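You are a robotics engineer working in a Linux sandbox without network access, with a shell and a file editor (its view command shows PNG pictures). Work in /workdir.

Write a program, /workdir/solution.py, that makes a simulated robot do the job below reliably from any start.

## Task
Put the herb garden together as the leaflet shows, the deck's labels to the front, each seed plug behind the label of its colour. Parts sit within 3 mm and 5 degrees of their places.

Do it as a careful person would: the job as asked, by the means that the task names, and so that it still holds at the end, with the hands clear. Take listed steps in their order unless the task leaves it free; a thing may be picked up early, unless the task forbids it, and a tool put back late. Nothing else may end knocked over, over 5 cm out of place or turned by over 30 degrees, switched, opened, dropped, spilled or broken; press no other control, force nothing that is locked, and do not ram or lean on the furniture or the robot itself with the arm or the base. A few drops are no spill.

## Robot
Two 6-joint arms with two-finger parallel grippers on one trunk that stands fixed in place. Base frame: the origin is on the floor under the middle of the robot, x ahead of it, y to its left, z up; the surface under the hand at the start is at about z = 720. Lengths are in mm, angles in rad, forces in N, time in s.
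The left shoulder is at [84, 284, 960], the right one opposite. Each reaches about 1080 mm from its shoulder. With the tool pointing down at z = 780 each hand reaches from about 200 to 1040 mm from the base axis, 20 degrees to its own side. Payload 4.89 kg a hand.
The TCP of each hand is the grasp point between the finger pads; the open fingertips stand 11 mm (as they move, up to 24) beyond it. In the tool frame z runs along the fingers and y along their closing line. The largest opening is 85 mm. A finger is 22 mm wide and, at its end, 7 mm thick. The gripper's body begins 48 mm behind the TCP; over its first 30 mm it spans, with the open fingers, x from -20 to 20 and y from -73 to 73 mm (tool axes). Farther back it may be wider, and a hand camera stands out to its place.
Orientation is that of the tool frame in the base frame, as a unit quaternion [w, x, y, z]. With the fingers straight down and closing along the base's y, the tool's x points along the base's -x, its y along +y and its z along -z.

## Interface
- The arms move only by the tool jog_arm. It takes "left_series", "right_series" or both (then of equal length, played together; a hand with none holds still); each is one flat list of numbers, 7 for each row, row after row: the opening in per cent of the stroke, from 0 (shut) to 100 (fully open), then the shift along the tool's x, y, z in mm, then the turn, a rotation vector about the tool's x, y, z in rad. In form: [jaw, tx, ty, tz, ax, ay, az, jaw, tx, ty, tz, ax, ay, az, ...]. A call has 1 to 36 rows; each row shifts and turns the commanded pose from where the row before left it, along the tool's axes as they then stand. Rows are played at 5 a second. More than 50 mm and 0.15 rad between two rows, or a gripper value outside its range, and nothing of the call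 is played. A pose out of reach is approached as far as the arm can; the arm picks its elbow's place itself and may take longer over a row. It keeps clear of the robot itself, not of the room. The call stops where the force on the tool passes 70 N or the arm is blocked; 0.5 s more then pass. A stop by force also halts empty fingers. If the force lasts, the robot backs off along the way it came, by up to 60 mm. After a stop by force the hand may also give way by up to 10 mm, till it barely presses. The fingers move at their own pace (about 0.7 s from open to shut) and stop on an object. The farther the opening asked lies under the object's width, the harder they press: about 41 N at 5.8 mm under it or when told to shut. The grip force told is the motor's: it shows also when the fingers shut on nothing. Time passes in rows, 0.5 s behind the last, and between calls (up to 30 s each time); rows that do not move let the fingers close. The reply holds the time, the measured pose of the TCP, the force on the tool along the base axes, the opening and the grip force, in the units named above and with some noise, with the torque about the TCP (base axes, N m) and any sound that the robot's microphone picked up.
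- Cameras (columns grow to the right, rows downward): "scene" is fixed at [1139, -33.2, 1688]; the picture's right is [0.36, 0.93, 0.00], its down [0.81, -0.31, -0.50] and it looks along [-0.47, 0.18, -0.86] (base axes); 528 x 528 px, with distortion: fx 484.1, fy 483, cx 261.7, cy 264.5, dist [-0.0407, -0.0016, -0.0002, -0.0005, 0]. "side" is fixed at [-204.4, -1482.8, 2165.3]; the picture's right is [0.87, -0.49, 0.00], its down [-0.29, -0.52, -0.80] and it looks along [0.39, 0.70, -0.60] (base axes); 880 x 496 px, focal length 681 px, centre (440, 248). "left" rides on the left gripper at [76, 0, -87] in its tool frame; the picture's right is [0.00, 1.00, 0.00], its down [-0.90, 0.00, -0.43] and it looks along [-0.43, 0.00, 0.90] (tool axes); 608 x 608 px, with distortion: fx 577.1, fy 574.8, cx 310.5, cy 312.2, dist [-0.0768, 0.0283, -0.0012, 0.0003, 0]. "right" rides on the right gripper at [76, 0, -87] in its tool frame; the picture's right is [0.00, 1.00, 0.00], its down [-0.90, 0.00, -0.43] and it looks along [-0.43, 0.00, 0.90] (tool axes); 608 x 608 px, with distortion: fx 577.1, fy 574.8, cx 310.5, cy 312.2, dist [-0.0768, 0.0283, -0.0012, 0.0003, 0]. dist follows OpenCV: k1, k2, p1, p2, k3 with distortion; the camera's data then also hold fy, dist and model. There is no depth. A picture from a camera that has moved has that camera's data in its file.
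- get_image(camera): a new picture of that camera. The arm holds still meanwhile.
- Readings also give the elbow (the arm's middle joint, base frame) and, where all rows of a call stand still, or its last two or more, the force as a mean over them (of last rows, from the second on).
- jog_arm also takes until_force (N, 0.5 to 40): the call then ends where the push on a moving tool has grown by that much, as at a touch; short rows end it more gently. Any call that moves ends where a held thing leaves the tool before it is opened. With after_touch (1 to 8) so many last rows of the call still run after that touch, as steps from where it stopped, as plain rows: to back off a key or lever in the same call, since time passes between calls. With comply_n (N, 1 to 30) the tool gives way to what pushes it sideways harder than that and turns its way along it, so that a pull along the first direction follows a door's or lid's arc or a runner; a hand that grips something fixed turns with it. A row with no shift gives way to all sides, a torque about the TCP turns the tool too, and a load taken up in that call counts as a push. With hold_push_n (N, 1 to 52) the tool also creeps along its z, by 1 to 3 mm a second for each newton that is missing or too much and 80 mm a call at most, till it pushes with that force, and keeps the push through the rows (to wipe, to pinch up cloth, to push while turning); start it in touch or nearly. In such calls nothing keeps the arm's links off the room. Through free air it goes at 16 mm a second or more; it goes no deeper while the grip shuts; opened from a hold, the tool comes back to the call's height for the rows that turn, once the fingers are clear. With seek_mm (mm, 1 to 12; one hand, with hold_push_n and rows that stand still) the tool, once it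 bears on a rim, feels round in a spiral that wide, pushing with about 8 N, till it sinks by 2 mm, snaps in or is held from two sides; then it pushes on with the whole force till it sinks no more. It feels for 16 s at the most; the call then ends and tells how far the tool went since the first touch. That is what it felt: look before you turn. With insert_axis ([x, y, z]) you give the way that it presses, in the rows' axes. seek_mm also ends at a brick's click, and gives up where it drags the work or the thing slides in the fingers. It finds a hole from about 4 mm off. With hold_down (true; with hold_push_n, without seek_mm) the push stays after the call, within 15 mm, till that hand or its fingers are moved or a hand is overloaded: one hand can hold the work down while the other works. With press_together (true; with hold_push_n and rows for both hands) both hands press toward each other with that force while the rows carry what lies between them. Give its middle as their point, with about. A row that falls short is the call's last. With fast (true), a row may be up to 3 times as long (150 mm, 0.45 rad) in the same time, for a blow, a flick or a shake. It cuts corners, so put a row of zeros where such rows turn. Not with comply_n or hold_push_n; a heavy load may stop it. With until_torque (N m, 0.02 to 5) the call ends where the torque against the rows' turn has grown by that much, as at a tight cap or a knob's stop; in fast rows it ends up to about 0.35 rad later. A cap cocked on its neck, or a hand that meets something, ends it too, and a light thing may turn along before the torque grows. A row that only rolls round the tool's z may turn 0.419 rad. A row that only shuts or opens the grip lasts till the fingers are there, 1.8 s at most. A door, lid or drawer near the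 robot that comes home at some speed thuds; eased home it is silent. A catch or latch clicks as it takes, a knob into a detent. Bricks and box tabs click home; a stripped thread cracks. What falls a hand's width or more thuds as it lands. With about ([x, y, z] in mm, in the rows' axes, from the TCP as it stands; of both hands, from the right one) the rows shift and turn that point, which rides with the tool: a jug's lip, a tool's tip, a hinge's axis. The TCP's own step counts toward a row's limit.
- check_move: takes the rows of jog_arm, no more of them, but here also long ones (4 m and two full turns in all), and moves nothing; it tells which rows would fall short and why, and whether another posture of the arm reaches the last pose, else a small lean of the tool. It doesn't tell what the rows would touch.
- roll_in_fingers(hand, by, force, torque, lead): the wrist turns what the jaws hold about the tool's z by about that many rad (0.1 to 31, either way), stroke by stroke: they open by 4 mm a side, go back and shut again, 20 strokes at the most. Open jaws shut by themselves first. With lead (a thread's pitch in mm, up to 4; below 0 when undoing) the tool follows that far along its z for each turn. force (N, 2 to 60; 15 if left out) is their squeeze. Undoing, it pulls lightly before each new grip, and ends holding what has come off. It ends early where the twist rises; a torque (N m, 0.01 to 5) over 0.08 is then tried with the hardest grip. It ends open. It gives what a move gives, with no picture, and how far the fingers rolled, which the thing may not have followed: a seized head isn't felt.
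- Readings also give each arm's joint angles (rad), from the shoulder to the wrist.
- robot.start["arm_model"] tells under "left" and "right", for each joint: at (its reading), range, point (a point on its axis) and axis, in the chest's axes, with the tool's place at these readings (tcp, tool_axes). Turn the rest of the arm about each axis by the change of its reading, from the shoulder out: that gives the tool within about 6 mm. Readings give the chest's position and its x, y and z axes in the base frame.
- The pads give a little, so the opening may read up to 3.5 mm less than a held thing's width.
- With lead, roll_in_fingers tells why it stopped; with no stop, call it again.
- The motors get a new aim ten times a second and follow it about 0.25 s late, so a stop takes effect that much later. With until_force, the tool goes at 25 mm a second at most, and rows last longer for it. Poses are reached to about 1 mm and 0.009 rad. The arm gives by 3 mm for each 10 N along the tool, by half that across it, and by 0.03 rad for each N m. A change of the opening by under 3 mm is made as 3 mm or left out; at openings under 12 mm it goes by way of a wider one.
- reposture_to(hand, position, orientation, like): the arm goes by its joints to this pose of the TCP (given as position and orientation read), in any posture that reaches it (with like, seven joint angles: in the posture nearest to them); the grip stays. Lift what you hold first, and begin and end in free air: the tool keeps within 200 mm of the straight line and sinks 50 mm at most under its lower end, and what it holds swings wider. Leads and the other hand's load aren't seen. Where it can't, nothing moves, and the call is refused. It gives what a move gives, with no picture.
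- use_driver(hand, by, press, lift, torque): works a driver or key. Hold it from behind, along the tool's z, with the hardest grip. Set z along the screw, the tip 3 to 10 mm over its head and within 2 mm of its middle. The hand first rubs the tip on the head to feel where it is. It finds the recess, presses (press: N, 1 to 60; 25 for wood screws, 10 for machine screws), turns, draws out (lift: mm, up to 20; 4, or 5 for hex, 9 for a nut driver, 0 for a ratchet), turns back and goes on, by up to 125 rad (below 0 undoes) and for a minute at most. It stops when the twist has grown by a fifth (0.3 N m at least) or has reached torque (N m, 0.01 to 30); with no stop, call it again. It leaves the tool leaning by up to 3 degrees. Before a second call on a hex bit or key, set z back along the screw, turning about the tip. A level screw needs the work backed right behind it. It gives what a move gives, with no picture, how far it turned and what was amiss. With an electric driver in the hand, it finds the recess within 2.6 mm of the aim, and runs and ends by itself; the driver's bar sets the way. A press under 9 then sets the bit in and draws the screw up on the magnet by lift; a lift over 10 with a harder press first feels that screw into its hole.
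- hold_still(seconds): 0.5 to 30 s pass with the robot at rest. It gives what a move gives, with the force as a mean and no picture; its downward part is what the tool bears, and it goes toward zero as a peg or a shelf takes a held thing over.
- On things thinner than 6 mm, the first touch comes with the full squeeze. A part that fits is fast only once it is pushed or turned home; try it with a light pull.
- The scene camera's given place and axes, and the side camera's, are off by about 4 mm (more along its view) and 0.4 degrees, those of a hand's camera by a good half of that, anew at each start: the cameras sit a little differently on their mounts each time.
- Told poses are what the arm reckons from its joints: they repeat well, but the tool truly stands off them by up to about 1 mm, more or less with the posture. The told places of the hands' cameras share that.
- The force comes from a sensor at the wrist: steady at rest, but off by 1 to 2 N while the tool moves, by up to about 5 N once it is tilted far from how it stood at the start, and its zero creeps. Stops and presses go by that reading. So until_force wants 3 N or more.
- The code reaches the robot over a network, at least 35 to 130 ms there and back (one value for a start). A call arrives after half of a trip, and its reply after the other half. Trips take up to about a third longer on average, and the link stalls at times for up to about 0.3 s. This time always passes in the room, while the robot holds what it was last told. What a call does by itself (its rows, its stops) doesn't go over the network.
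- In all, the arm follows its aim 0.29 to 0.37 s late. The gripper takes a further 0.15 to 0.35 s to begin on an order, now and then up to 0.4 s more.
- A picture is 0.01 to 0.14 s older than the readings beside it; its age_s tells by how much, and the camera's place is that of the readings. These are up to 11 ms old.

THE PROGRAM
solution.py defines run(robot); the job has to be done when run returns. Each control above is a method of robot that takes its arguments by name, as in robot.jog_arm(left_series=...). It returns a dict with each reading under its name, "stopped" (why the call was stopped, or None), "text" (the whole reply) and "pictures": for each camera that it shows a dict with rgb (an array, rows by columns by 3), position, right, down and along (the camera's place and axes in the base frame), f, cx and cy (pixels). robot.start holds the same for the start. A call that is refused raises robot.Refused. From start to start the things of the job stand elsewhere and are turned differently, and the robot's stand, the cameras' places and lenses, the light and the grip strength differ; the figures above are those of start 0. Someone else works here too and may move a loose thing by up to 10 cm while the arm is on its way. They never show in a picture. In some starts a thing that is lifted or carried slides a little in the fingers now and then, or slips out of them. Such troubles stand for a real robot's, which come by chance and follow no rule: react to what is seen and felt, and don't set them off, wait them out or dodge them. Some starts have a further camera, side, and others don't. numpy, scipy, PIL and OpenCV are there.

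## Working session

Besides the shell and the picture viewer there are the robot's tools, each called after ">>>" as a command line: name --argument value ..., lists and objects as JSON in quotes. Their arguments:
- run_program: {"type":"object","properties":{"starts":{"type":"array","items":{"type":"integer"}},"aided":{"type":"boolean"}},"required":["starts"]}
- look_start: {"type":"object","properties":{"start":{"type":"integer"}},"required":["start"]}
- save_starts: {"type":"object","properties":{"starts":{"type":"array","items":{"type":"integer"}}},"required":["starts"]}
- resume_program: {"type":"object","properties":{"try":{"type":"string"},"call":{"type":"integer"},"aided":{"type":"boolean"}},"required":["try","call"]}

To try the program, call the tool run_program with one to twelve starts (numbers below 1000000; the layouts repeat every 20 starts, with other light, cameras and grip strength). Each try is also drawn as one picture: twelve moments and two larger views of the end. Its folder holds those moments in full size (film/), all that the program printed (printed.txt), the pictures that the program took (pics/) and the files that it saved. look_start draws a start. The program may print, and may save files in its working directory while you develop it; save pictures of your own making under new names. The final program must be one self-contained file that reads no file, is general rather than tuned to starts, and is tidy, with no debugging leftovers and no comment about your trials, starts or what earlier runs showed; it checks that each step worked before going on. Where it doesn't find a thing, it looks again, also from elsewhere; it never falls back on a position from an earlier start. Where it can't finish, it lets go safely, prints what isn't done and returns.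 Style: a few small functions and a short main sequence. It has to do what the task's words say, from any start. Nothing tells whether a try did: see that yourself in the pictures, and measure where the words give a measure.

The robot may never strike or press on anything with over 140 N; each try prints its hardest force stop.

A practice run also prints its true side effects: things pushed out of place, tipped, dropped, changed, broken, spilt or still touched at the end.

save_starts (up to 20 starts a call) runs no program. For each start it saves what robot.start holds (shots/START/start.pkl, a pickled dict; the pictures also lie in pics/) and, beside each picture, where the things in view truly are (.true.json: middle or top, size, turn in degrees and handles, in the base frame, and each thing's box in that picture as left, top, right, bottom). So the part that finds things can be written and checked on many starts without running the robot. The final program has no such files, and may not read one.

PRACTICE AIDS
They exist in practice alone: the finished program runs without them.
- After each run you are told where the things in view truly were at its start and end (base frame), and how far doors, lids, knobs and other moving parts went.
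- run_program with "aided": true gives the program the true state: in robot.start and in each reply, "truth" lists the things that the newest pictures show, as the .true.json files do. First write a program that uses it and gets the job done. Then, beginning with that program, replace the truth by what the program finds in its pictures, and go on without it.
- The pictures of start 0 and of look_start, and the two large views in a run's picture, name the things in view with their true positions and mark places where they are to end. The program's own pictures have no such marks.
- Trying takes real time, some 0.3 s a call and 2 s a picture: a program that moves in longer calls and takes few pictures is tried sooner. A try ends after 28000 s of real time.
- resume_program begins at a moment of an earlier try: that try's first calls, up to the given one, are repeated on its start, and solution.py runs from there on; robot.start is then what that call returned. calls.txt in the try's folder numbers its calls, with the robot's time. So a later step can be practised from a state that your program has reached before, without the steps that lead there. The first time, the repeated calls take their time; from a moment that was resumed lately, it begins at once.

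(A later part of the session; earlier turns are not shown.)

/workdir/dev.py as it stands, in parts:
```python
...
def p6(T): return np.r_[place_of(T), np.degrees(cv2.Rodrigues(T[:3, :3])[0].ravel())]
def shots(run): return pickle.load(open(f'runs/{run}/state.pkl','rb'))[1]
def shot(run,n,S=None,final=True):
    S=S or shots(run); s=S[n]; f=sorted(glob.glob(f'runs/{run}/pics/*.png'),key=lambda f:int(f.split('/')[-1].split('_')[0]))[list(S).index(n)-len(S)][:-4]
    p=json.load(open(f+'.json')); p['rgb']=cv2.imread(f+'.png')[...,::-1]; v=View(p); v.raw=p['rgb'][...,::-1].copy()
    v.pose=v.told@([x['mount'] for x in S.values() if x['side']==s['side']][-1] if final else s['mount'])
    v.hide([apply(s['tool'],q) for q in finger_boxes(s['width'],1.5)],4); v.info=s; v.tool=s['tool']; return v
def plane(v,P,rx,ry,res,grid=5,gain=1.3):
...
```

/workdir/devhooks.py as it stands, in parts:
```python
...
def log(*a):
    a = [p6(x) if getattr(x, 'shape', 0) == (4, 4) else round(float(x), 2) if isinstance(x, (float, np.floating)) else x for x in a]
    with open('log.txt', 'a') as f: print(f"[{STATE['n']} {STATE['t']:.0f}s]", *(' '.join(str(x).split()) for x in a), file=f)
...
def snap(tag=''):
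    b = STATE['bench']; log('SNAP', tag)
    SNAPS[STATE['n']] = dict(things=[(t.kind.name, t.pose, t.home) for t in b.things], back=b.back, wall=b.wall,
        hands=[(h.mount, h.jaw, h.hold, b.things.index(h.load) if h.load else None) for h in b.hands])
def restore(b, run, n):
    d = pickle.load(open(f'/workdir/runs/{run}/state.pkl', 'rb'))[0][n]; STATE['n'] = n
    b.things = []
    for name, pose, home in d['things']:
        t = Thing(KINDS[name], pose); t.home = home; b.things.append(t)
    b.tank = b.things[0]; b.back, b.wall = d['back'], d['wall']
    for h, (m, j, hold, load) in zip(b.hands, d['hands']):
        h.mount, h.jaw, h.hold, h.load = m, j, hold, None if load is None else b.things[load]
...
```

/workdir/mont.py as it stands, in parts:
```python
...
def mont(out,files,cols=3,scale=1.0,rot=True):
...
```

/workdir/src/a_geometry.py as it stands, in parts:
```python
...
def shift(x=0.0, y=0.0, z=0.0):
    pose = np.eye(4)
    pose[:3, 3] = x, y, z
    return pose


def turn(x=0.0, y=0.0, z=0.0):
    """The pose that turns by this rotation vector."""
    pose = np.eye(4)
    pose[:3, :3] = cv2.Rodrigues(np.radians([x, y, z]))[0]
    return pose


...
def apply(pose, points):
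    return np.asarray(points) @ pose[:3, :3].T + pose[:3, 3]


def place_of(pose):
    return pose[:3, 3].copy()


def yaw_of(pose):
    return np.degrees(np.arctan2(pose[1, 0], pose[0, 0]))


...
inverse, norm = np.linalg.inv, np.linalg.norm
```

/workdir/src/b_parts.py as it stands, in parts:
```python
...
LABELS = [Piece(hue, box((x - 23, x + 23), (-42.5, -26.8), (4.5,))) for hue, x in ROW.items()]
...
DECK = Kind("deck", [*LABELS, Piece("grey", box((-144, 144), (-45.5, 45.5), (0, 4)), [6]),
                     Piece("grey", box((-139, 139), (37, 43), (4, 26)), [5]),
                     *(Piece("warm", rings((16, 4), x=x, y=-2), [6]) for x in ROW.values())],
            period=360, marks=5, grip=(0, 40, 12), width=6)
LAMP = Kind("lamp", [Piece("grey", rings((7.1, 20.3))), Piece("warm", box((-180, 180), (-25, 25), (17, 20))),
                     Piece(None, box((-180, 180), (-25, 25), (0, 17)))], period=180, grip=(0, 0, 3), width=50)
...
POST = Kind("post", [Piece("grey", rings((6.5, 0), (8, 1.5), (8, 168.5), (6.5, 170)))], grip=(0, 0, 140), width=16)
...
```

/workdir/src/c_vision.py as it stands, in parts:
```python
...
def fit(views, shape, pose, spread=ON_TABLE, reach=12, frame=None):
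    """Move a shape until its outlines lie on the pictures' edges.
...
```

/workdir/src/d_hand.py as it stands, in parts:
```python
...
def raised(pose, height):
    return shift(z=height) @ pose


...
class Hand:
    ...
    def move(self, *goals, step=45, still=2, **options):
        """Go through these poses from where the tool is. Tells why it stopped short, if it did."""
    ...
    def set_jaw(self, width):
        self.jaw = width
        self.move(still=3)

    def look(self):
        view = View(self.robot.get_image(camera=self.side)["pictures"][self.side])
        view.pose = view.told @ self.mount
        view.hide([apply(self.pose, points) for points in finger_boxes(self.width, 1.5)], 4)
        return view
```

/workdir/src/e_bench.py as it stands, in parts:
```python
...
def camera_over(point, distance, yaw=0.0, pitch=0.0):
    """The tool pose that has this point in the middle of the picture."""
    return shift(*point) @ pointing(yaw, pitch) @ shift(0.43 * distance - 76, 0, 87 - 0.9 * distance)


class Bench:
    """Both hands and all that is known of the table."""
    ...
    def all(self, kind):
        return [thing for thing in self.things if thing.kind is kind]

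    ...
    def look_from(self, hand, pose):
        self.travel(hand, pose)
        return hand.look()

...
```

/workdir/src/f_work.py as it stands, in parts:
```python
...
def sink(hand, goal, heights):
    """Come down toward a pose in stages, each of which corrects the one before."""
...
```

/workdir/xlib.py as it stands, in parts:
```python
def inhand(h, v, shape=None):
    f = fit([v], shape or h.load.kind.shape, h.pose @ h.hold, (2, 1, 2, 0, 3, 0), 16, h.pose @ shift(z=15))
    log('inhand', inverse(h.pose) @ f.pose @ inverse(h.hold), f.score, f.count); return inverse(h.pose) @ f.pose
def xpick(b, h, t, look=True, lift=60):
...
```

```bash
cd /workdir && cat src/d_hand.py src/e_bench.py src/f_work.py
```

```text
# ---------------------------------------------------------------- the hands

def pointing(yaw=0.0, pitch=0.0, roll=0.0):
    """The tool pointing down with its camera toward the robot, then swung left, ahead and about the upright."""
    return turn(z=yaw) @ turn(y=-pitch) @ turn(x=roll) @ turn(y=180)


def raised(pose, height):
    return shift(z=height) @ pose


class Trouble(Exception):
    """A step did not go as it should."""


class Hand:
    """One arm with its gripper and camera."""

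    def __init__(self, robot, side):
        self.robot, self.side = robot, side
        self.sign = 1 if side == "left" else -1
        self.shoulder = np.array([60, 420 * self.sign, 960])
        self.rest = shift(300, 450 * self.sign, 1150) @ pointing()
        self.mount = np.eye(4)
        self.load, self.hold = None, None
        self.read(robot.start)
        self.jaw = self.width

    def read(self, reply):
        w, x, y, z = reply[self.side + "_orientation"]
        self.pose = shift(*reply[self.side + "_position"])
        self.pose[:3, :3] = Rotation.from_quat([x, y, z, w]).as_matrix()
        self.width = reply[self.side + "_width"]
        self.force = np.array(reply[self.side + "_wrist_force"])
        self.torque = np.array(reply[self.side + "_torque"])
        if self.load:
            self.load.pose = self.pose @ self.hold

    def bearing(self, pose):
        """Where the wrist is, the direction of the arm's plane, and the distance along that plane."""
        wrist = apply(pose, (0, 0, -242))
        x, y, _ = wrist - self.shoulder
        ahead = np.sqrt(max(x * x + y * y - 134 ** 2, 1))
        return wrist, np.arctan2(y, x) + np.arctan2(134 * self.sign, ahead), ahead

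    def angles(self, pose):
        """Yaw, pitch and roll of a tool pose, the yaw counted so that the wrist never winds up."""
        yaw, pitch, roll = Rotation.from_matrix((pose @ turn(y=180))[:3, :3]).as_euler("ZYX", degrees=True)
        middle = np.degrees(self.bearing(pose)[1])
        return np.array([middle + wrap(yaw - middle), -pitch, roll])

    def slack(self, pose, wall):
        """By how many mm the arm stays within its reach and off the wall on the left."""
        wrist, bearing, _ = self.bearing(pose)
        outward = self.sign * np.array([-np.sin(bearing), np.cos(bearing), 0])
        ahead = np.cross(pose[:3, 2], self.sign * outward)
        joint = wrist - 100 * ahead / norm(ahead) + 134 * outward
        span = norm(joint - self.shoulder)
        winding = abs(self.angles(pose)[0] - np.degrees(bearing))
        return min(812 - span, span - 200, wall + 45 - (joint + 48 * outward)[1], 2 * (170 - winding))

    def way(self, start, goal, step):
        """Poses from start to goal, close enough together for one row each."""
        a, b = (np.r_[place_of(pose), self.angles(pose)] for pose in (start, goal))
        count = int(max(norm(b[:3] - a[:3]) / step, abs(b[3:] - a[3:]).sum() / 8)) + 1
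        return [shift(*at[:3]) @ pointing(*at[3:]) for at in np.linspace(a, b, count + 1)[1:]]

    def move(self, *goals, step=45, still=2, **options):
        """Go through these poses from where the tool is. Tells why it stopped short, if it did."""
        poses = [self.pose]
        for goal in goals:
            poses += self.way(poses[-1], goal, step)
        poses += poses[-1:] * still
        steps = [inverse(a) @ b for a, b in zip(poses, poses[1:])]
        rows = np.array([[min(self.jaw / 0.85, 100), *place_of(s), *cv2.Rodrigues(s[:3, :3])[0].ravel()]
                         for s in steps]).round(5)
        for first in range(0, len(rows), 36):
            reply = self.robot.jog_arm(**{self.side + "_series": rows[first:first + 36].ravel().tolist()}, **options)
            self.read(reply)
            if reply["stopped"]:
                return reply["stopped"]
        return None

    def set_jaw(self, width):
        self.jaw = width
        self.move(still=3)

    def look(self):
        view = View(self.robot.get_image(camera=self.side)["pictures"][self.side])
        view.pose = view.told @ self.mount
        view.hide([apply(self.pose, points) for points in finger_boxes(self.width, 1.5)], 4)
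        return view


# ---------------------------------------------------------------- the table and what is on it

class Thing:
    """A part and where it is. Once it is fitted, home is its pose on the tank."""

    def __init__(self, kind, pose):
        self.kind, self.pose, self.home = kind, pose, None

    def pieces(self):
        return [apply(self.pose, piece.points) for piece in self.kind.shape]

    def surface(self):
        """Points on the walls of upright prisms round its pieces."""
        return np.vstack([np.c_[ring.real, ring.imag, np.full(len(ring), z)]
                          for points in self.pieces() for ring in [footprint(points, 5)]
                          for z in np.arange(points[:, 2].max(), points[:, 2].min() - 1, -12)])


def gap(pose, boxes, points):
    """The least distance from boxes, given in the frame of a pose, to points."""
    local = apply(inverse(pose), points[norm(points[:, :2] - pose[:2, 3], axis=1) < 300])
    return min(norm(np.maximum(np.maximum(corners.min(0) - local, local - corners.max(0)), 0), axis=1).min(initial=99)
               for corners in boxes)


def camera_over(point, distance, yaw=0.0, pitch=0.0):
    """The tool pose that has this point in the middle of the picture."""
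    return shift(*point) @ pointing(yaw, pitch) @ shift(0.43 * distance - 76, 0, 87 - 0.9 * distance)


class Bench:
    """Both hands and all that is known of the table."""

    def __init__(self, robot):
        self.hands = self.left, self.right = Hand(robot, "left"), Hand(robot, "right")
        self.things = []
        self.tank = None
        self.back, self.wall = 1100, 900

    def all(self, kind):
        return [thing for thing in self.things if thing.kind is kind]

    def obstacles(self, *but):
        leaflets = box([self.back + 30], np.arange(-700, 800, 10), np.arange(TABLE + 50, TABLE + 290, 20))
        return np.vstack([leaflets] + [thing.surface() for thing in self.things if thing not in but])

    def travel(self, hand, goal):
        """Go to a pose, over whatever stands on the way, with the other arm drawn back."""
        for other in self.hands:
            if other is not hand and goal is not hand.rest and norm(place_of(other.pose - other.rest)) > 30:
                self.travel(other, other.rest)
        boxes = finger_boxes(hand.width) + finger_boxes(max(hand.jaw, hand.width)) + HAND_BOXES
        boxes += [apply(hand.hold, hand.load.kind.points)] if hand.load else []
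        points = self.obstacles(hand.load)
        for level in np.arange(min(hand.pose[2, 3], goal[2, 3]), TABLE + 520, 20):
            ends = [raised(pose, max(level - pose[2, 3], 0)) for pose in (hand.pose, goal)]
            if all(gap(pose, boxes, points) > 25 for pose in hand.way(*ends, 20)):
                break
        stopped = hand.move(*ends, goal)
        if stopped:
            raise Trouble(f"the {hand.side} hand was stopped on its way: {stopped}")

    def look_from(self, hand, pose):
        self.travel(hand, pose)
        return hand.look()

    def overview(self):
        """Pictures of the whole table, by hand."""
        views = {}
        for hand, outer, roll, inner in ((self.right, -330, 0, -20), (self.left, 340, 14, 150)):
            hand.jaw = 85
            stations = ((450, outer, -25, roll), (560, outer, -5, roll), (560, inner, -5, 0), (450, inner, -25, 0))
            views[hand] = [self.look_from(hand, shift(x, y, 1275) @ pointing(0, pitch, lean) @ shift(-76, 0, 87))
                           for x, y, pitch, lean in stations]
        return views

    def area(self):
        return (200, self.back + 20), (-700, self.wall)

    def find_all(self, views, kind, count):
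        """Note the things of a kind that stand on the table, and blank them out of the pictures."""
        found = [Thing(kind, pose) for pose in detect(views, kind, self.area(), count)]
        for view, thing in product(views, found):
            view.hide(thing.pieces(), 3)
        self.things += found
        return found

    def calibrate(self, hand, views):
        """Find how the camera truly sits on a hand, from the tank's post holes seen from many sides."""
        hole = min((apply(self.tank.pose, (x, 0, 70)) for x in SOCKETS), key=lambda point: point[1])
        views = views + [self.look_from(hand, camera_over(hole, distance, yaw))
                         for yaw, distance in ((-60, 280), (-60, 160), (0, 160), (60, 160), (60, 280))]
        edges = [find_edges(view, HOLES, fit([view], HOLES, self.tank.pose, (10, 10, 3, 0, 0, 2), 24).pose, 3)
                 for view in views]
        strength = np.concatenate([edge.strength for edge in edges])

        def errors(unknown):
            for view in views:
                view.pose = view.told @ nudge(unknown[:6])
            return np.concatenate([misfit(view, edge, self.tank.pose @ nudge(unknown[6:]))
                                   for view, edge in zip(views, edges)])

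        unknown = np.zeros(12)
        for scale in (20, 3, 1):
            unknown = solve(errors, strength, (3, 3, 3, 0.5, 0.5, 0.5, 9, 9, 0, 0, 0, 5), scale, unknown)
        share = np.mean(strength * (abs(errors(unknown)) < 2))
        log("calibrate", hand.side, unknown, share)
        hand.mount = nudge(unknown[:6])
        self.tank.pose = self.tank.pose @ nudge(unknown[6:])
        return share > 0.6

    def survey(self):
        """Find the tank, true up both cameras on it, then find all other things."""
        self.things = []
        by_hand = self.overview()
        views = by_hand[self.left] + by_hand[self.right]
        poses = detect(views, TANK, self.area())
        if not poses:
            raise Trouble("the tank is not to be seen")
        self.tank = Thing(TANK, poses[0])
        self.things = [self.tank]
        x, y, _ = place_of(self.tank.pose)
        self.back = border(views, ((x + 100, 1100), (y - 300, y + 300)), TABLE, 0)
        for hand in self.hands:
            if not self.calibrate(hand, by_hand[hand]):
                raise Trouble("the tank did not stay where it was seen")
        for view in views:
            view.hide(self.tank.pieces(), 3)
        for kind in (DECK, LAMP):
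            self.find_all(views, kind, 1)
        self.wall = border(views, ((330, x + 50), (450, 900)), TABLE + 37, 1)
        for kind, count in ((STAND, 1), (POT, 5), *((plug, 1) for plug in PLUGS.values()), (DOME, 5)):
            self.find_all(views, kind, count)


# ---------------------------------------------------------------- picking and fitting

def grasp_on(kind, pose, yaw, pitch):
    """The tool pose that has the fingertips at the grip point of a part."""
    return shift(*apply(pose, kind.grip)) @ pointing(yaw, pitch) @ shift(-np.clip(pitch / 7, -6, 6), 0, -tip(kind.width))


def room(bench, hand, pose, width, points):
    """How much room hand and arm have on the way down to a pose."""
    boxes = finger_boxes(width) + HAND_BOXES
    return min(min(gap(raised(pose, up), boxes, points), hand.slack(raised(pose, up), bench.wall)) for up in (0, 90))


def plan_grasp(bench, hand, thing):
    """The best of all ways to take a thing: the tool pose and the opening to come with."""
    kind, points = thing.kind, bench.obstacles(thing)
    yaws = wrap(yaw_of(thing.pose) + np.array([0, 180])) if kind.period else np.arange(-150, 151, 15)
    opening = kind.width + 16
    best = None
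    for pitch, yaw in product((0, 15, -15, 30, -30), yaws):
        pose = grasp_on(kind, thing.pose, yaw, pitch)
        cost = abs(yaw + 5 * hand.sign) / 60 + abs(pitch) / 4
        if best is None or 12 - cost > best[0]:
            merit = min(room(bench, hand, pose, opening, points), 12) - cost
            if best is None or merit > best[0]:
                best = merit, pose, yaw, pitch
    log("plan", kind.name, best[0], best[2], best[3])
    if best[0] < -12:
        raise Trouble(f"there is no room to take the {kind.name}")
    return best[1], opening


def sink(hand, goal, heights):
    """Come down toward a pose in stages, each of which corrects the one before."""
    for height in heights:
        stopped = hand.move(raised(goal, height), until_force=8)
        log("  sink", height, inverse(raised(goal, height)) @ hand.pose, hand.force, stopped)
        if stopped:
            return stopped
    return None
```

```bash
cd /workdir && cat build.py devhooks.py ed.py show.py xlib.py x2.py x3.py
```

```text
"""build.py [tail.py]  -> solution.py ; 'final' strips log lines"""
import sys,glob,re
s=''.join(open(f).read() for f in sorted(glob.glob('src/*.py')))
if sys.argv[1:]==['final']:
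    s=re.sub(r'(?m)^ *log\(.*\n','',s)
else:
    s+='\n'+open('devhooks.py').read()+''.join('\n'+open(f).read() for f in sys.argv[1:])
open('solution.py','w').write(s); compile(s,'solution.py','exec'); print(len(s.splitlines()),'lines')
import pickle, traceback
np.set_printoptions(precision=2, suppress=True, linewidth=250)
STATE = {'n': 0, 't': 0}
def p6(T): return np.r_[place_of(T), np.degrees(cv2.Rodrigues(T[:3, :3])[0].ravel())]
def log(*a):
    a = [p6(x) if getattr(x, 'shape', 0) == (4, 4) else round(float(x), 2) if isinstance(x, (float, np.floating)) else x for x in a]
    with open('log.txt', 'a') as f: print(f"[{STATE['n']} {STATE['t']:.0f}s]", *(' '.join(str(x).split()) for x in a), file=f)
class Spy:
    def __init__(s, robot): s.r = robot; s.start = robot.start; s.Refused = robot.Refused
    def __getattr__(s, name):
        def call(**kw):
            r = getattr(s.r, name)(**kw); STATE['n'] += 1; STATE['t'] = r.get('clock', STATE['t']); STATE['last'] = r
            with open('calls_full.txt', 'a') as f:
                print(STATE['n'], name, {k: (len(v) // 7 if 'series' in k else v) for k, v in kw.items()}, r.get('stopped'), '|', ' ; '.join(l.replace('left_', '').replace('right_', '') for l in r['text'].splitlines() if not l.startswith(('chest', 'right' if 'left_series' in kw else 'left')) and 'elbow' not in l and 'orientation' not in l and 'stops so' not in l and 'joint' not in l and name != 'get_image'), file=f)
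            return r
        return call
_look = Hand.look
SHOTS = {}
def _spy_look(self):
    v = _look(self)
    SHOTS[STATE['n']] = dict(side=self.side, tool=self.pose, width=self.width, mount=self.mount, hold=self.hold, load=self.load and self.load.kind.name,
                             things=[(t.kind.name, t.pose, t.home) for t in STATE['bench'].things])
    return v
Hand.look = _spy_look
_init = Bench.__init__
def _spy_init(self, robot):
    _init(self, Spy(robot)); STATE['bench'] = self
Bench.__init__ = _spy_init
KINDS = {k.name: k for k in (TANK, DECK, LAMP, STAND, POT, DOME, POST, *PLUGS.values())}
SNAPS = {}
def snap(tag=''):
    b = STATE['bench']; log('SNAP', tag)
    SNAPS[STATE['n']] = dict(things=[(t.kind.name, t.pose, t.home) for t in b.things], back=b.back, wall=b.wall,
        hands=[(h.mount, h.jaw, h.hold, b.things.index(h.load) if h.load else None) for h in b.hands])
def restore(b, run, n):
    d = pickle.load(open(f'/workdir/runs/{run}/state.pkl', 'rb'))[0][n]; STATE['n'] = n
    b.things = []
    for name, pose, home in d['things']:
        t = Thing(KINDS[name], pose); t.home = home; b.things.append(t)
    b.tank = b.things[0]; b.back, b.wall = d['back'], d['wall']
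    for h, (m, j, hold, load) in zip(b.hands, d['hands']):
        h.mount, h.jaw, h.hold, h.load = m, j, hold, None if load is None else b.things[load]
def guarded(f):
    def run(robot):
        try: f(robot)
        except Exception: log(traceback.format_exc()); print("EXC")
        pickle.dump((SNAPS, SHOTS), open('state.pkl', 'wb'))
    return run
if 'run' in globals(): run = guarded(run)
def sub(f,a,b):
    import glob
    f=f if '.' in f else glob.glob(f'/workdir/src/{f}_*.py')[0]
    s=open(f).read(); assert a in s,(f,a); open(f,'w').write(s.replace(a,b))
"""show.py run cols scale n1 n2 ... : pictures by my call number, with the load drawn"""
from dev import *
r=sys.argv[1]; S=shots(r); ims=[]
for a in sys.argv[4:]:
    n=int(a.rstrip('d')); v=shot(r,n,S); im=v.raw
    if a.endswith('d'):
        for name,P,home in v.info['things']: im=draw(v,KINDS[name].shape,P,im)
    im=im[::-1,::-1].copy(); cv2.putText(im,str(n),(280,600),0,0.8,(0,255,255),2); ims.append(im)
mont('v/a.png',ims,int(sys.argv[2]),float(sys.argv[3]),False)
def inhand(h, v, shape=None):
    f = fit([v], shape or h.load.kind.shape, h.pose @ h.hold, (2, 1, 2, 0, 3, 0), 16, h.pose @ shift(z=15))
    log('inhand', inverse(h.pose) @ f.pose @ inverse(h.hold), f.score, f.count); return inverse(h.pose) @ f.pose
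def xpick(b, h, t, look=True, lift=60):
    k = t.kind
    g, h.jaw = plan_grasp(b, h, t)
    v = b.look_from(h, g @ shift(z=-100 - k.size * bool(k.period)))
    if look:
        f = fit([v], k.shape, t.pose, (30, 30, 0, 0, 0, 20 * bool(k.period)), 16); log('close', k.name, inverse(t.pose) @ f.pose, f.score, f.count); t.pose = f.pose; assert f.score > .5
    g, _ = plan_grasp(b, h, t)
    assert not h.move(raised(g, 45)); assert not sink(h, g, (15, 0))
    h.set_jaw(max(k.width - 10, 0))
    h.load, h.hold = t, inverse(h.pose) @ t.pose; w = h.width, h.force
    h.move(raised(h.pose, lift)); log('lifted', w, h.width, h.force, h.torque, h.hold)
    inhand(h, h.look())
def xplace(b, h, home, yaw, top, deep, use=True):
    t = h.load; rel = lambda: inverse(b.tank.pose @ home) @ t.pose
    spin = turn(z=yaw - h.angles(b.tank.pose @ home @ inverse(h.hold))[0]); home = home @ spin
    v = b.look_from(h, raised(b.tank.pose @ home @ inverse(h.hold), top + 30)); hold = inhand(h, v)
    if use: h.hold = hold
    v.hide(t.pieces(), 8); d = b.all(DECK)[0]
    f = fit([v], LABELS, b.tank.pose @ d.home, (3, 3, 0, 0, 0, .5), 24); log('labels', inverse(b.tank.pose @ d.home) @ f.pose, f.score, f.count); b.tank.pose = f.pose @ inverse(d.home)
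    g = b.tank.pose @ home @ inverse(h.hold)
    sink(h, g, (top + 12, top + 4))
    s = h.move(raised(g, -deep), step=2, until_force=5); log(' insert', bool(s), rel(), h.force, h.torque)
    s = h.move(still=5, hold_push_n=10); log(' push', s, rel(), h.force, h.torque); h.look()
    h.load = None; h.set_jaw(h.width + 9); h.move(raised(h.pose, 80)); v = h.look()
    f = fit([v], t.kind.shape, t.pose, (.5, .5, 5, 0, 0, 0)); t.pose = f.pose; log('after', rel(), f.score); snap(t.kind.name)
@guarded
def run(robot):
    b = Bench(robot); restore(b, '007_start0', 39)
    h = b.left; t = b.all(DECK)[0]; xpick(b, h, t)
    vs = [b.look_from(h, b.tank.pose @ shift(x, -90, 170) @ inverse(h.hold)) for x in (-130, 190)]
    f = fit(vs, HOLES, b.tank.pose); log('tank', inverse(b.tank.pose) @ f.pose, f.score, f.count); b.tank.pose = f.pose
    inhand(h, vs[-1]); inhand(h, vs[-1], LABELS)
    rel = lambda: inverse(b.tank.pose) @ t.pose @ shift(y=45.5)
    P = lambda dy, z, roll: b.tank.pose @ shift(0, 45.5 + dy, z) @ turn(x=-roll) @ shift(y=-45.5) @ inverse(h.hold)
    h.move(P(-2.5, 100, 8)); sink(h, P(-2.5, 70, 8), (12, 4))
    for a in ((-2.5, 65.5, 8), (2, 65.5, 8), (2.5, 65, 4), (3, 64.5, 0)):
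        s = h.move(P(*a), step=1.5, until_force=15); log(a, bool(s), rel(), h.force, h.torque)
    s = h.move(P(0, 58, 0), step=1.5, until_force=8); log(bool(s), rel(), h.force, h.torque)
    s = h.move(still=5, hold_push_n=10); log(' push', s, rel(), h.force, h.torque)
    h.load = None; h.set_jaw(20); h.move(raised(h.pose, 50)); h.jaw = 85
    vs = [b.look_from(h, camera_over(apply(b.tank.pose, (0, 0, 70)), 400, 0, p)) for p in (-15, 25)]
    f = fit(vs, HOLES, b.tank.pose); log('tank', inverse(b.tank.pose) @ f.pose, f.score); b.tank.pose = f.pose
    f = fit(vs, LABELS, b.tank.pose @ shift(z=63), (5, 5, 5, 5, 5, 5)); log('deck in tank', inverse(b.tank.pose) @ f.pose, f.score); t.pose = f.pose; t.home = shift(z=63)
    snap('deck done'); assert abs(p6(inverse(b.tank.pose) @ f.pose)[3]) < 3
    xpick(b, h, b.all(POT)[0]); xplace(b, h, shift(112, -2, 67 - 36.5), 0, 37, 5)
    h = b.right
    xpick(b, h, b.all(PLUGS['blue'])[0]); xplace(b, h, shift(112, -2, 67 - 36.5 + 15), 0, 35, 5)
    xpick(b, h, b.all(DOME)[-1]); xplace(b, h, shift(112, -2, 69.5), 0, 20, 5, False)
@guarded
def run(robot):
    b = Bench(robot); restore(b, '011_start0', 129); h = b.left
    t = b.all(LAMP)[0]
    g = shift(*apply(t.pose, (0, 0, 20 + tip(85)))) @ pointing(wrap(yaw_of(t.pose) - 90, 180))
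    b.travel(h, raised(g, 30)); h.move(raised(g, 5)); h.move(raised(g, -4), step=2, until_force=4); log('touch', inverse(g) @ h.pose)
    h.move(still=3, hold_push_n=10); log(h.force)
    h.move(shift(-35) @ h.pose, step=5, still=0, hold_push_n=10); log('drag', inverse(g) @ h.pose, h.force); h.move(raised(h.pose, 60))
    v = b.look_from(h, camera_over(place_of(t.pose), 430, 0, -15)); p = detect([v], LAMP, b.area())[0]; log('lamp moved', inverse(t.pose) @ p); t.pose = p
    xpick(b, h, t); back = raised(h.pose, -60); y = h.angles(h.pose)[0]
    b.travel(h, shift(600, 260, 1050) @ pointing(y)); r = b.right; r.jaw = 85
    h.move(shift(600, 260, 1050) @ pointing(y, -55 * np.sign(y))); inhand(h, h.look())
    e = min((apply(t.pose, (x, 0, 0)) for x in (-130, 130)), key=lambda p: p[1]); log(e)
    for p in (85, 105):
        log(r.move(camera_over(e, 220, 90, p))); r.look()
    r.move(r.pose @ shift(z=-100), r.rest); h.move(shift(600, 260, 1050) @ pointing(y)); b.travel(h, raised(back, 30)); sink(h, back, (10, 0)); h.load = None; h.set_jaw(66); h.move(raised(back, 150)); snap('lamp down')
    st = b.all(STAND)[0]; posts = [Thing(POST, st.pose @ shift(x, 0, 4.5)) for x in (-30, 30)]; b.things += posts
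    for t, x in zip(posts, (162, -162)):
        xpick(b, h, t, False, 50); home = shift(x, 0, 70); home = home @ turn(z=-h.angles(b.tank.pose @ home @ inverse(h.hold))[0]); rel = lambda: inverse(b.tank.pose @ home) @ t.pose
        v = b.look_from(h, shift(-25, 0, 15) @ b.tank.pose @ home @ inverse(h.hold))
        f = fit([v], HOLES, b.tank.pose, (5, 5, 0, 0, 0, 0)); log('tank', inverse(b.tank.pose) @ f.pose, f.score, f.count); b.tank.pose = f.pose
        g = b.tank.pose @ home @ inverse(h.hold); sink(h, g, (9, 3)); h.look(); snap('post over')
        s = h.move(raised(g, -6), step=1.5, until_force=4); log(' enter', bool(s), rel(), h.force, h.torque)
        if s: s = h.move(still=3, hold_push_n=8, seek_mm=4); log(' seek', s, rel(), h.force, h.torque)
        h.look(); assert rel()[2, 3] < -3
        s = h.move(raised(h.pose, -70), step=3, until_force=8); log(' insert', bool(s), rel(), h.force, h.torque)
        for n in (8, 25): s = h.move(still=8, hold_push_n=n); log(' push', s, rel(), h.force, h.torque)
        h.load = None; h.set_jaw(32); h.move(raised(h.pose, 80)); h.look(); snap('post')
```

```bash
cd /workdir && cat dev.py mont.py; ls runs runs/013_start0 runs/013_start0/pics | head -80; cat runs/013_start0/log.txt | tail -50; tail -5 runs/013_start0/calls.txt
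```

```text
import pickle,glob,sys,time
for f in sorted(glob.glob('src/*.py')): exec(compile(open(f).read(),f,'exec'))
from mont import mont
np.set_printoptions(precision=2,suppress=True,linewidth=200)
def load(i):
    d=pickle.load(open(f'runs/005_start{i}/log.pkl','rb'))
    for l in d['log']:
        v=l['view']=View(l['pic']); T=shift(*l['pos']); T[:3,:3]=l['rot']; l['tool']=T; v.tool=T
        v.hide([apply(T,p) for p in finger_boxes(l['width'],3)])
    return d
def draw(view,shape,pose,im=None,reach=4):
    im=np.uint8(view.rgb[...,::-1]*(0.6+0.4*view.clear[...,None])).copy() if im is None else im
    e=find_edges(view,shape,pose,reach)
    if len(e.points):
      for p,s,m in zip(view.project(apply(pose,e.points)),e.strength,misfit(view,e,pose)):
        cv2.circle(im,tuple(int(round(c)) for c in p),0,(0,255,0) if s>.5 and abs(m)<2 else (0,0,255),1)
    return im
def dimfit(make,p0,cases,spread,prior=None,reach=4,it=4):
    """cases: list of (views,pose,extra). global dims fit w/ per-case pose marginalised"""
    p=np.array(p0,float); poses=[c[1] for c in cases]; spread=np.array(spread,float); fr=np.flatnonzero(spread)
    for k in range(it):
        H=np.eye(len(p))*0.1; g=np.zeros(len(p)); sc=[]
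        for j,(vs,P0,ex) in enumerate(cases):
            sh=make(p,ex); f=fit(vs,sh,P0,spread,10); P=poses[j]=f.pose; sc.append(f.score); Js=[];rs=[];ws=[]
            for v in vs:
                e=find_edges(v,sh,P,reach)
                if not len(e.points): continue
                r=misfit(v,e,P); J=[]
                base=v.project(apply(P,e.points))
                def dist(s2):
                    o=np.zeros(len(r))
                    for ix in set(e.piece):
                        W=apply(P,s2[ix].points); c=W[hull_of(v.flat(W)*1000)]; c=np.vstack([c,c[:1]]); c=np.vstack([np.linspace(a,b,max(1,int(norm(a-b)/4)),endpoint=False) for a,b in zip(c,c[1:])])
                        poly=np.float32(v.project(c))
                        for n in np.flatnonzero(e.piece==ix): o[n]=cv2.pointPolygonTest(poly,tuple(map(float,base[n])),True)
                    return o
                d0=dist(sh)
                for u in np.eye(len(p)): J.append((dist(make(p+0.3*u,ex))-d0)/0.3)
                F=shift(*place_of(P))
                for u in np.eye(6)[fr]: J.append((misfit(v,e,F@nudge(0.01*u)@inverse(F)@P)-r)/0.01)
                Js.append(np.array(J)); rs.append(r); ws.append(e.strength/(1+(r/1.5)**2)**2/4)
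            if not Js: continue
            J=np.hstack(Js); r=np.concatenate(rs); w=np.concatenate(ws); A=(J*w)@J.T; b=(J*w)@r; n=len(p)
            st=np.r_[place_of(P)-place_of(P0),0,0,0][fr]; b[n:]+=st/spread[fr]**2
            C=A[:n,n:]@inverse(A[n:,n:]+np.diag(spread[fr]**-2.)); H+=A[:n,:n]-C@A[n:,:n]; g+=b[:n]-C@b[n:]
        p-=np.linalg.solve(H,g); print(p,'score %.2f'%np.mean(sc))
    return p,poses
def loadcal(i):
    cal=pickle.load(open('cal.pkl','rb')); d=load(i)
    for l in d['log']: l['view'].pose=l['view'].told@nudge(cal[i,l['side']])
    return d
import json
KINDS={k.name:k for k in (TANK,DECK,LAMP,STAND,POT,DOME,POST,*PLUGS.values())}
def log(*a): print(*a)
def p6(T): return np.r_[place_of(T), np.degrees(cv2.Rodrigues(T[:3, :3])[0].ravel())]
def shots(run): return pickle.load(open(f'runs/{run}/state.pkl','rb'))[1]
def shot(run,n,S=None,final=True):
    S=S or shots(run); s=S[n]; f=sorted(glob.glob(f'runs/{run}/pics/*.png'),key=lambda f:int(f.split('/')[-1].split('_')[0]))[list(S).index(n)-len(S)][:-4]
    p=json.load(open(f+'.json')); p['rgb']=cv2.imread(f+'.png')[...,::-1]; v=View(p); v.raw=p['rgb'][...,::-1].copy()
    v.pose=v.told@([x['mount'] for x in S.values() if x['side']==s['side']][-1] if final else s['mount'])
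    v.hide([apply(s['tool'],q) for q in finger_boxes(s['width'],1.5)],4); v.info=s; v.tool=s['tool']; return v
def plane(v,P,rx,ry,res,grid=5,gain=1.3):
    X,Y=np.meshgrid(np.arange(rx[0],rx[1],res),np.arange(ry[1],ry[0],-res))
    m=np.float32(v.project(apply(P,np.stack([X,Y,0*X],-1)))); im=cv2.remap(v.raw,m[...,0],m[...,1],cv2.INTER_CUBIC)
    im=(255*(im/255.)**(1/gain)).astype(np.uint8); ov=im.copy()
    xs=range(int(np.ceil(rx[0]/grid))*grid,int(rx[1]),grid); ys=range(int(np.ceil(ry[0]/grid))*grid,int(ry[1]),grid)
    for x in xs: u=int(round((x-rx[0])/res)); cv2.line(ov,(u,0),(u,9999),(0,255,255),1)
    for y in ys: u=int(round((ry[1]-y)/res)); cv2.line(ov,(0,u),(9999,u),(0,255,255),1)
    im=cv2.addWeighted(im,0.8,ov,0.2,0)
    for x in xs: cv2.putText(im,str(x),(int((x-rx[0])/res)+1,10),0,0.35,(0,0,255),1)
    for y in ys: cv2.putText(im,str(y),(1,int((ry[1]-y)/res)-1),0,0.35,(0,0,255),1)
    return im
import sys,cv2,numpy as np
def mont(out,files,cols=3,scale=1.0,rot=True):
    ims=[]
    for f in files:
        im=cv2.imread(f) if isinstance(f,str) else f
        if rot: im=im[::-1,::-1].copy()
        im=cv2.resize(im,None,fx=scale,fy=scale,interpolation=cv2.INTER_CUBIC if scale>=1 else cv2.INTER_AREA)
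        if isinstance(f,str): cv2.putText(im,f.split('/')[-1][:-4],(3,14),0,0.5,(0,255,255),1)
        ims.append(im)
    h=max(i.shape[0] for i in ims); w=max(i.shape[1] for i in ims)
    ims=[cv2.copyMakeBorder(i,0,h-i.shape[0],0,w-i.shape[1],0) for i in ims]
    while len(ims)%cols: ims.append(ims[0]*0)
    cv2.imwrite(out,np.vstack([np.hstack(ims[i:i+cols]) for i in range(0,len(ims),cols)]))
if __name__=='__main__':
    mont(sys.argv[1],sys.argv[4:],int(sys.argv[2]),float(sys.argv[3]))
runs:
002_start0
003_start12
004_start0
005_start0
005_start1
005_start2
005_start3
005_start4
005_start5
005_start6
005_start7
005_start8
005_start9
006_start0
007_start0
008_start0
009_start0
010_start0
011_start0
012_start0
013_start0

runs/013_start0:
calls.txt
calls_full.txt
film
film.png
log.txt
pics
printed.txt
solution.py
state.pkl

runs/013_start0/pics:
163_left.json
163_left.png
172_left.json
172_left.png
174_left.json
174_left.png
181_left.json
181_left.png
184_left.json
184_left.png
186_right.json
186_right.png
190_right.json
190_right.png
201_left.json
201_left.png
208_left.json
208_left.png
210_left.json
210_left.png
213_left.json
213_left.png
215_left.json
215_left.png
222_left.json
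222_left.png
224_left.json
224_left.png
231_left.json
231_left.png
233_left.json
233_left.png
236_left.json
236_left.png
240_left.json
240_left.png
246_left.json
246_left.png
[132 240s] touch [-0.32 -0.5 -0.82 -0. 0. -0.1 ]
[133 241s] [-2.9 1.3 12.5]
[134 244s] drag [33.78 -0.36 -0.42 -0. -0.23 -0.1 ] [3. 1.8 8.1]
[137 248s] detect lamp [1. 0.58 0.57]
[137 248s] lamp moved [ 0.1 33.9 0. 0. 0. 0.13]
[137 248s] plan lamp 10.58 -89.97 0
[139 253s] close lamp [-0.59 0.63 0. 0. 0. -0.01] 1.0 199
[139 253s] plan lamp 10.58 -89.98 0
[141 258s] sink 15 [-0.36 -0.25 -0.2 -0. 0. -0.14] [ 0.6 0. -0.2] None
[142 260s] sink 0 [-0.36 0.05 -0.1 -0. 0. -0.14] [0.2 0.9 0.7] None
[144 263s] lifted (50.0, array([0.8, 0.7, 0.5])) 50.0 [ 1.1 1.2 -2.6] [-0.17 0.16 -0.02] [ 0.46 -0.12 24.5 -179.84 -0.22 0. ]
[145 263s] inhand [-0.97 -0.29 1.48 0. -0.61 -0. ] 1.0 122
[148 268s] inhand [ 0.12 -0.36 0.75 0. -1.33 0. ] 0.78 122
[148 268s] [ 599.57 166.77 1142.3 ]
[149 274s] None
[152 279s] None
[158 293s] sink 10 [-0.1 0.5 -0.6 0. -0.16 -0. ] [ 0.5 -0.1 0.7] None
[159 295s] sink 0 [ 0.3 0.3 -0.6 0.08 -0.4 0.08] [ 1.3 1.5 -0.9] None
[161 299s] SNAP lamp down
[161 299s] plan post 11.92 0 0
[163 303s] plan post 11.92 0 0
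[165 307s] sink 15 [-0.05 -0.23 -0.59 0.23 0.11 0.23] [ 0.5 1.2 -0.2] None
[166 309s] sink 0 [ 0.15 -0.23 0.71 -0.34 -0.11 -0.23] [1.3 0.8 0. ] None
[168 312s] lifted (15.9, array([1.2, 0.8, 0.6])) 15.9 [ 0.4 0.7 -0.8] [-0.11 0.05 0.02] [ 0.18 -0.86 163.8 -119.8 -133.92 -0.28]
[169 312s] inhand [-0.21 0.47 0.02 -0. -0.06 -0. ] 0.41 161
[171 317s] tank [-0.22 -1.12 0. 0. 0. 0. ] 0.06 35
[172 319s] sink 9 [-0.77 -0.18 -0.3 0. -0. 0.34] [ 0. 1.6 -0.8] None
[173 320s] sink 3 [ 0.03 -0.08 0.2 -0. 0.12 -0.23] [ 0.8 0.7 -0.8] None
[174 320s] SNAP post over
[175 323s] enter False [-1.07 -0.69 -6.2 -0.03 0.23 0.23] [ 0.9 0.5 -0.8] [-0.21 0.03 0.01]
[177 326s] insert True [ -0.7 -0.77 -31.4 -0.11 -0.01 -0.23] [ 1.2 0.1 -0.6] [-0.24 0.15 0.02]
[178 328s] push None [ -0.66 -1.12 -31.5 -0.34 -0.04 -0.35] [0.3 0.2 9.2] [-0.16 0.14 0.01]
[179 330s] push None [ -0.63 -3.22 -31.59 -0.68 -0.08 -0.35] [ 0. 0.3 24.4] [-0.08 0.01 0.01]
[182 335s] SNAP post
[182 335s] plan post 11.92 0 0
[184 339s] plan post 11.92 0 0
[186 343s] sink 15 [-0.13 0.22 -0.19 0.23 -0.11 -0.11] [ 0.7 0.8 -0.9] None
[187 345s] sink 0 [-0.03 0.22 0.41 -0.46 0.11 -0.11] [ 1.9 0.5 -0.5] None
[189 348s] lifted (15.9, array([ 1.9, 0.9, -0.8])) 15.9 [ 1.1 0.9 -0.9] [-0.12 0.15 -0.03] [ -0.3 -1.53 164.09 -119.99 -133.87 -0.66]
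[190 348s] inhand [-2.36 0.31 -2.04 -0. 1.04 0. ] 0.35 156
[192 351s] tank [ 0. -0. 0. 0. 0. 0.] 0.0 35
[193 354s] sink 9 [-0.52 -0.57 -0.41 0.11 -0. 0.34] [ 0.8 0.6 -1.6] None
[194 355s] sink 3 [ 0.48 -0.17 -0.2 0.11 0. -0.11] [ 0.7 0.5 -1. ] None
[195 355s] SNAP post over
[196 357s] enter True [ 0.24 -0.3 -1.7 -0.01 0.11 0.12] [0.6 0.7 0.1] [-0.1 0.03 0.02]
[197 369s] seek stopped in row 3 (left hand): it sank and bears again, or is held from two sides; the commanded pose is now the measured one [ -1.69 -3.08 -31.9 -0.2 -0.25 0.11] [1.1 0.9 1. ] [-0.17 0.23 0. ]
[199 371s] insert True [ -1.63 -3.61 -31.9 -0.32 -0.27 0.11] [ 1.5 1.1 -0.2] [-0.19 0.14 0. ]
[200 373s] push None [ -1.44 -3.53 -31.9 -0.09 -0.24 0.11] [0.5 1.3 6. ] [-0.18 0.3 -0.01]
[201 375s] push None [ -0.86 -6.02 -32.19 -0.66 -0.3 0.11] [ 0.3 1. 24.9] [-0.23 0.18 0. ]
[204 380s] SNAP post
200 373.0 s jog_arm
201 375.3 s jog_arm
202 378.1 s jog_arm
203 379.6 s jog_arm
204 379.7 s get_image
```

View /workdir/start0/pics/000_scene.png

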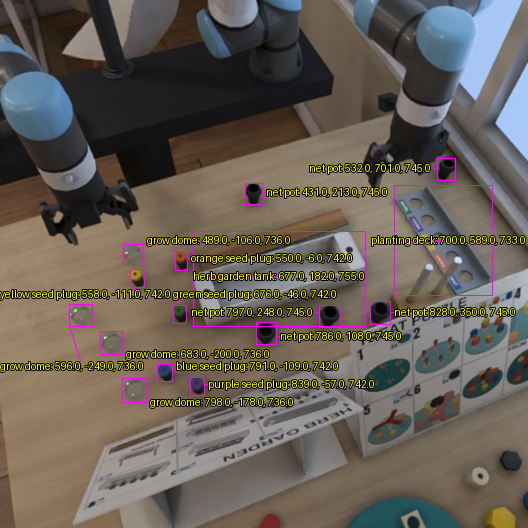

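```bash
cd /workdir && python3 - <<'E'
from dev import *
S=shots('013_start0'); print(list(S))
ims=[]
for n in (150,152):
    try: v=shot('013_start0',n,S)
    except Exception as e: print(e); continue
    P=[p for nm,p,h in v.info['things'] if nm=='lamp'][0]
    ims.append(v.raw[::-1,::-1].copy())
    print(n,p6(P),apply(inverse(P),place_of(v.pose)))
    sx=np.sign(apply(inverse(P),place_of(v.pose))[0])
    ims.append(plane(v,P,(sx*162-30,sx*162+30),(-30,30),0.1))
mont('v/a.png',ims,2,0.8,False)
E
```

```text
[137, 139, 145, 148, 150, 153, 163, 169, 171, 174, 176, 182, 184, 190, 192, 195, 198, 204]
150 [ 599.72  241.17 1035.7   -42.74   43.13   82.16] [-182.12    0.09 -208.94]
152
```

View /workdir/v/a.png

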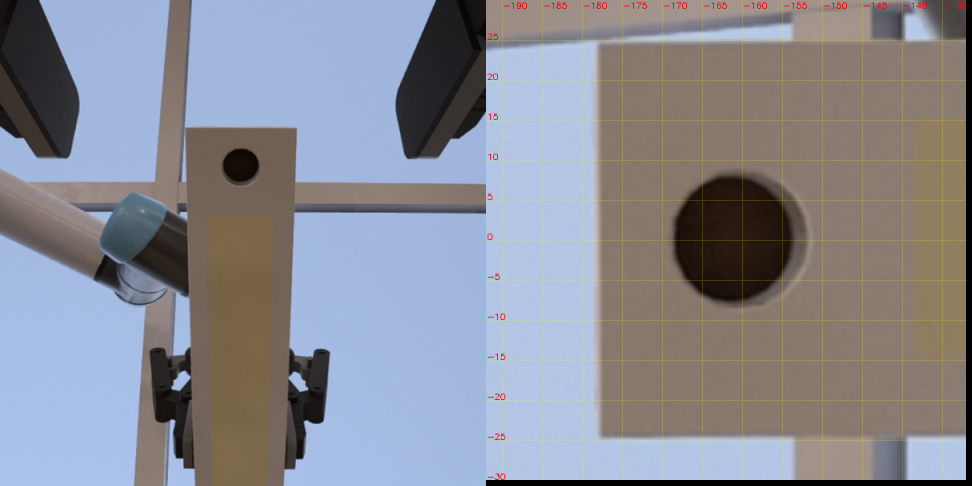

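```bash
cd /workdir && python3 show.py 013_start0 3 0.66 163 169 174 182 195 204
```

```text
(no output)
```

View /workdir/v/a.png

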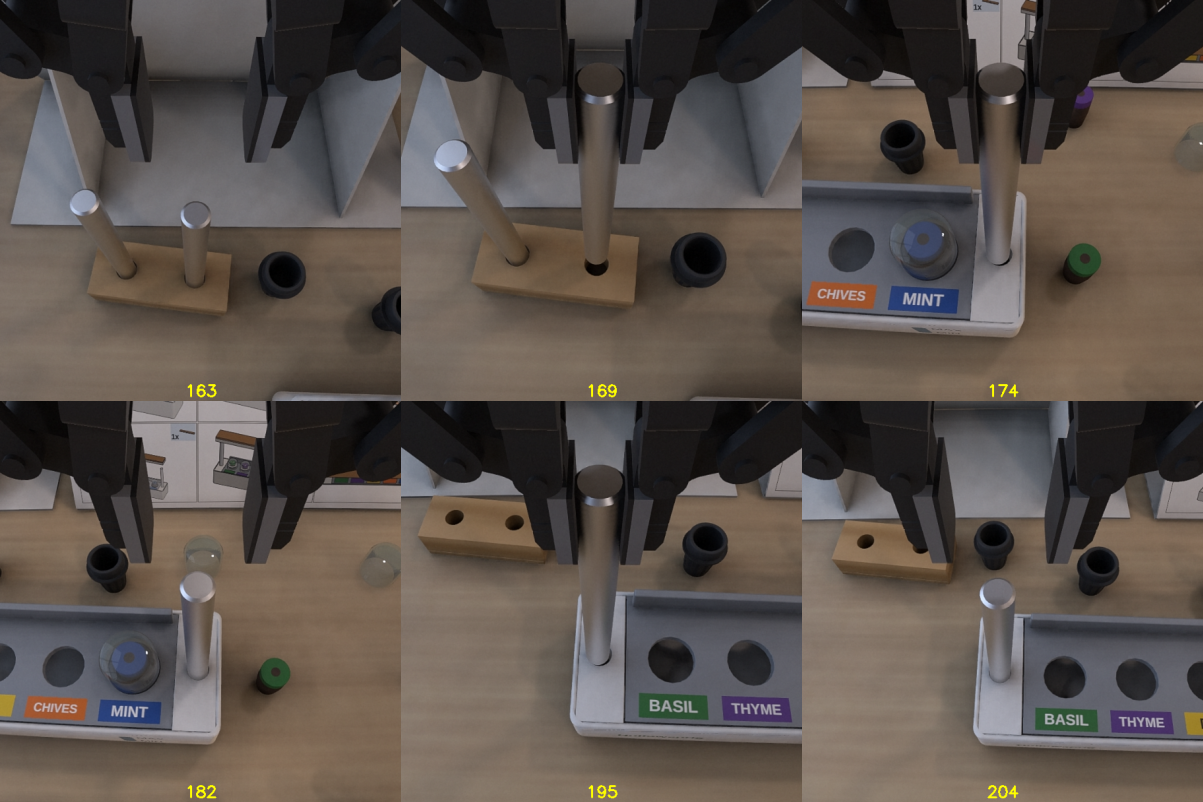

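```bash
cd /workdir && cat > x4.py <<'E'
@guarded
def run(robot):
    b = Bench(robot); restore(b, '013_start0', 204); h = b.left; h.jaw = 85
    d = b.all(DECK)[0]
    vs = [b.look_from(h, camera_over(apply(b.tank.pose, (x, 0, 208)), 200, y, p)) for x, y, p in ((-162, 0, 0), (-162, 0, -20), (-162, -60, 0), (162, 0, 0), (162, 0, -20), (162, -60, 0))]
    f = fit(vs, LABELS, b.tank.pose @ d.home, (3, 3, 0, 0, 0, .5), 24); log('labels', inverse(b.tank.pose @ d.home) @ f.pose, f.score, f.count); b.tank.pose = f.pose @ inverse(d.home)
    for t, x in zip(b.all(POST), (162, -162)): t.pose = b.tank.pose @ shift(x, 0, 38.5)
    t = b.all(LAMP)[0]; xpick(b, h, t)
    home = shift(z=208.5) @ turn(z=180 * round((yaw_of(t.pose) - yaw_of(b.tank.pose)) / 180)); rel = lambda: inverse(b.tank.pose @ home) @ t.pose
    v = b.look_from(h, raised(b.tank.pose @ home @ inverse(h.hold), 30)); inhand(h, v)
    g = b.tank.pose @ home @ inverse(h.hold); sink(h, g, (10, 4)); h.look(); snap('lamp over')
    s = h.move(raised(g, -25), step=1.5, until_force=4); log(' enter', bool(s), rel(), h.force, h.torque); h.look()
    if rel()[2, 3] > -8:
        s = h.move(still=3, hold_push_n=8, seek_mm=4); log(' seek', s, rel(), h.force, h.torque); h.look()
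    s = h.move(still=5, hold_push_n=10); log(' push', s, rel(), h.force, h.torque); inhand(h, h.look()); snap('lamp pushed')
    r = b.right; r.jaw = 85
    r.move(camera_over(apply(b.tank.pose, (162, 0, 200)), 300, 30, 50)); r.look()
    r.move(r.rest)
    h.load = None; h.set_jaw(66); h.move(raised(h.pose, 80)); h.look(); snap('lamp')
E
python3 build.py xlib.py x4.py
```

```text
740 lines
```

>>> resume_program --try "013_start0" --call 204 --aided true

```text
start 0: the program ran to its end; ended at 435 s after 35 calls; force stops 0; side effects: none; picture: runs/014_start0/film.png
truly, at the start (base frame, mm): herb garden tank middle [677.0, 182.0, 755.0], turned -92.0 degrees; planting deck middle [700.0, 589.0, 733.0], turned 0.0 degrees; net pot middle [786.0, 108.0, 745.0], turned -152.0 degrees; green seed plug middle [676.0, -46.0, 742.0], turned -15.0 degrees; grow dome middle [489.0, -106.0, 736.0], turned 158.0 degrees; net pot middle [431.0, 213.0, 745.0], turned -80.0 degrees; purple seed plug middle [839.0, -57.0, 742.0], turned 26.0 degrees; grow dome middle [683.0, -200.0, 736.0], turned -106.0 degrees; net pot middle [828.0, 350.0, 745.0], turned 173.0 degrees; yellow seed plug middle [558.0, -111.0, 742.0], turned 51.0 degrees; grow dome middle [596.0, -249.0, 736.0], turned -147.0 degrees; net pot middle [532.0, 701.0, 745.0], turned -141.0 degrees; orange seed plug middle [550.0, -6.0, 742.0], turned -52.0 degrees; grow dome middle [798.0, -178.0, 736.0], turned 93.0 degrees; net pot middle [797.0, 248.0, 745.0], turned -80.0 degrees; blue seed plug middle [791.0, -109.0, 742.0], turned 38.0 degrees
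truly, at the end (base frame, mm): herb garden tank middle [679.0, 181.0, 755.0], turned -92.0 degrees; planting deck middle [679.0, 181.0, 796.0], turned -92.0 degrees; net pot middle [786.0, 108.0, 745.0], turned -152.0 degrees; green seed plug middle [676.0, -46.0, 742.0], turned -15.0 degrees; grow dome middle [674.0, 70.0, 808.0], turned 158.0 degrees; net pot middle [673.0, 69.0, 778.0], turned -79.0 degrees; purple seed plug middle [839.0, -57.0, 742.0], turned 26.0 degrees; grow dome middle [683.0, -200.0, 736.0], turned -106.0 degrees; net pot middle [828.0, 350.0, 745.0], turned 173.0 degrees; yellow seed plug middle [558.0, -111.0, 742.0], turned 51.0 degrees; grow dome middle [596.0, -249.0, 736.0], turned -147.0 degrees; net pot middle [532.0, 701.0, 745.0], turned -141.0 degrees; orange seed plug middle [550.0, -6.0, 742.0], turned -52.0 degrees; grow dome middle [798.0, -178.0, 736.0], turned 93.0 degrees; net pot middle [797.0, 248.0, 745.0], turned -80.0 degrees; blue seed plug middle [674.0, 69.0, 793.0], turned 38.0 degrees
```

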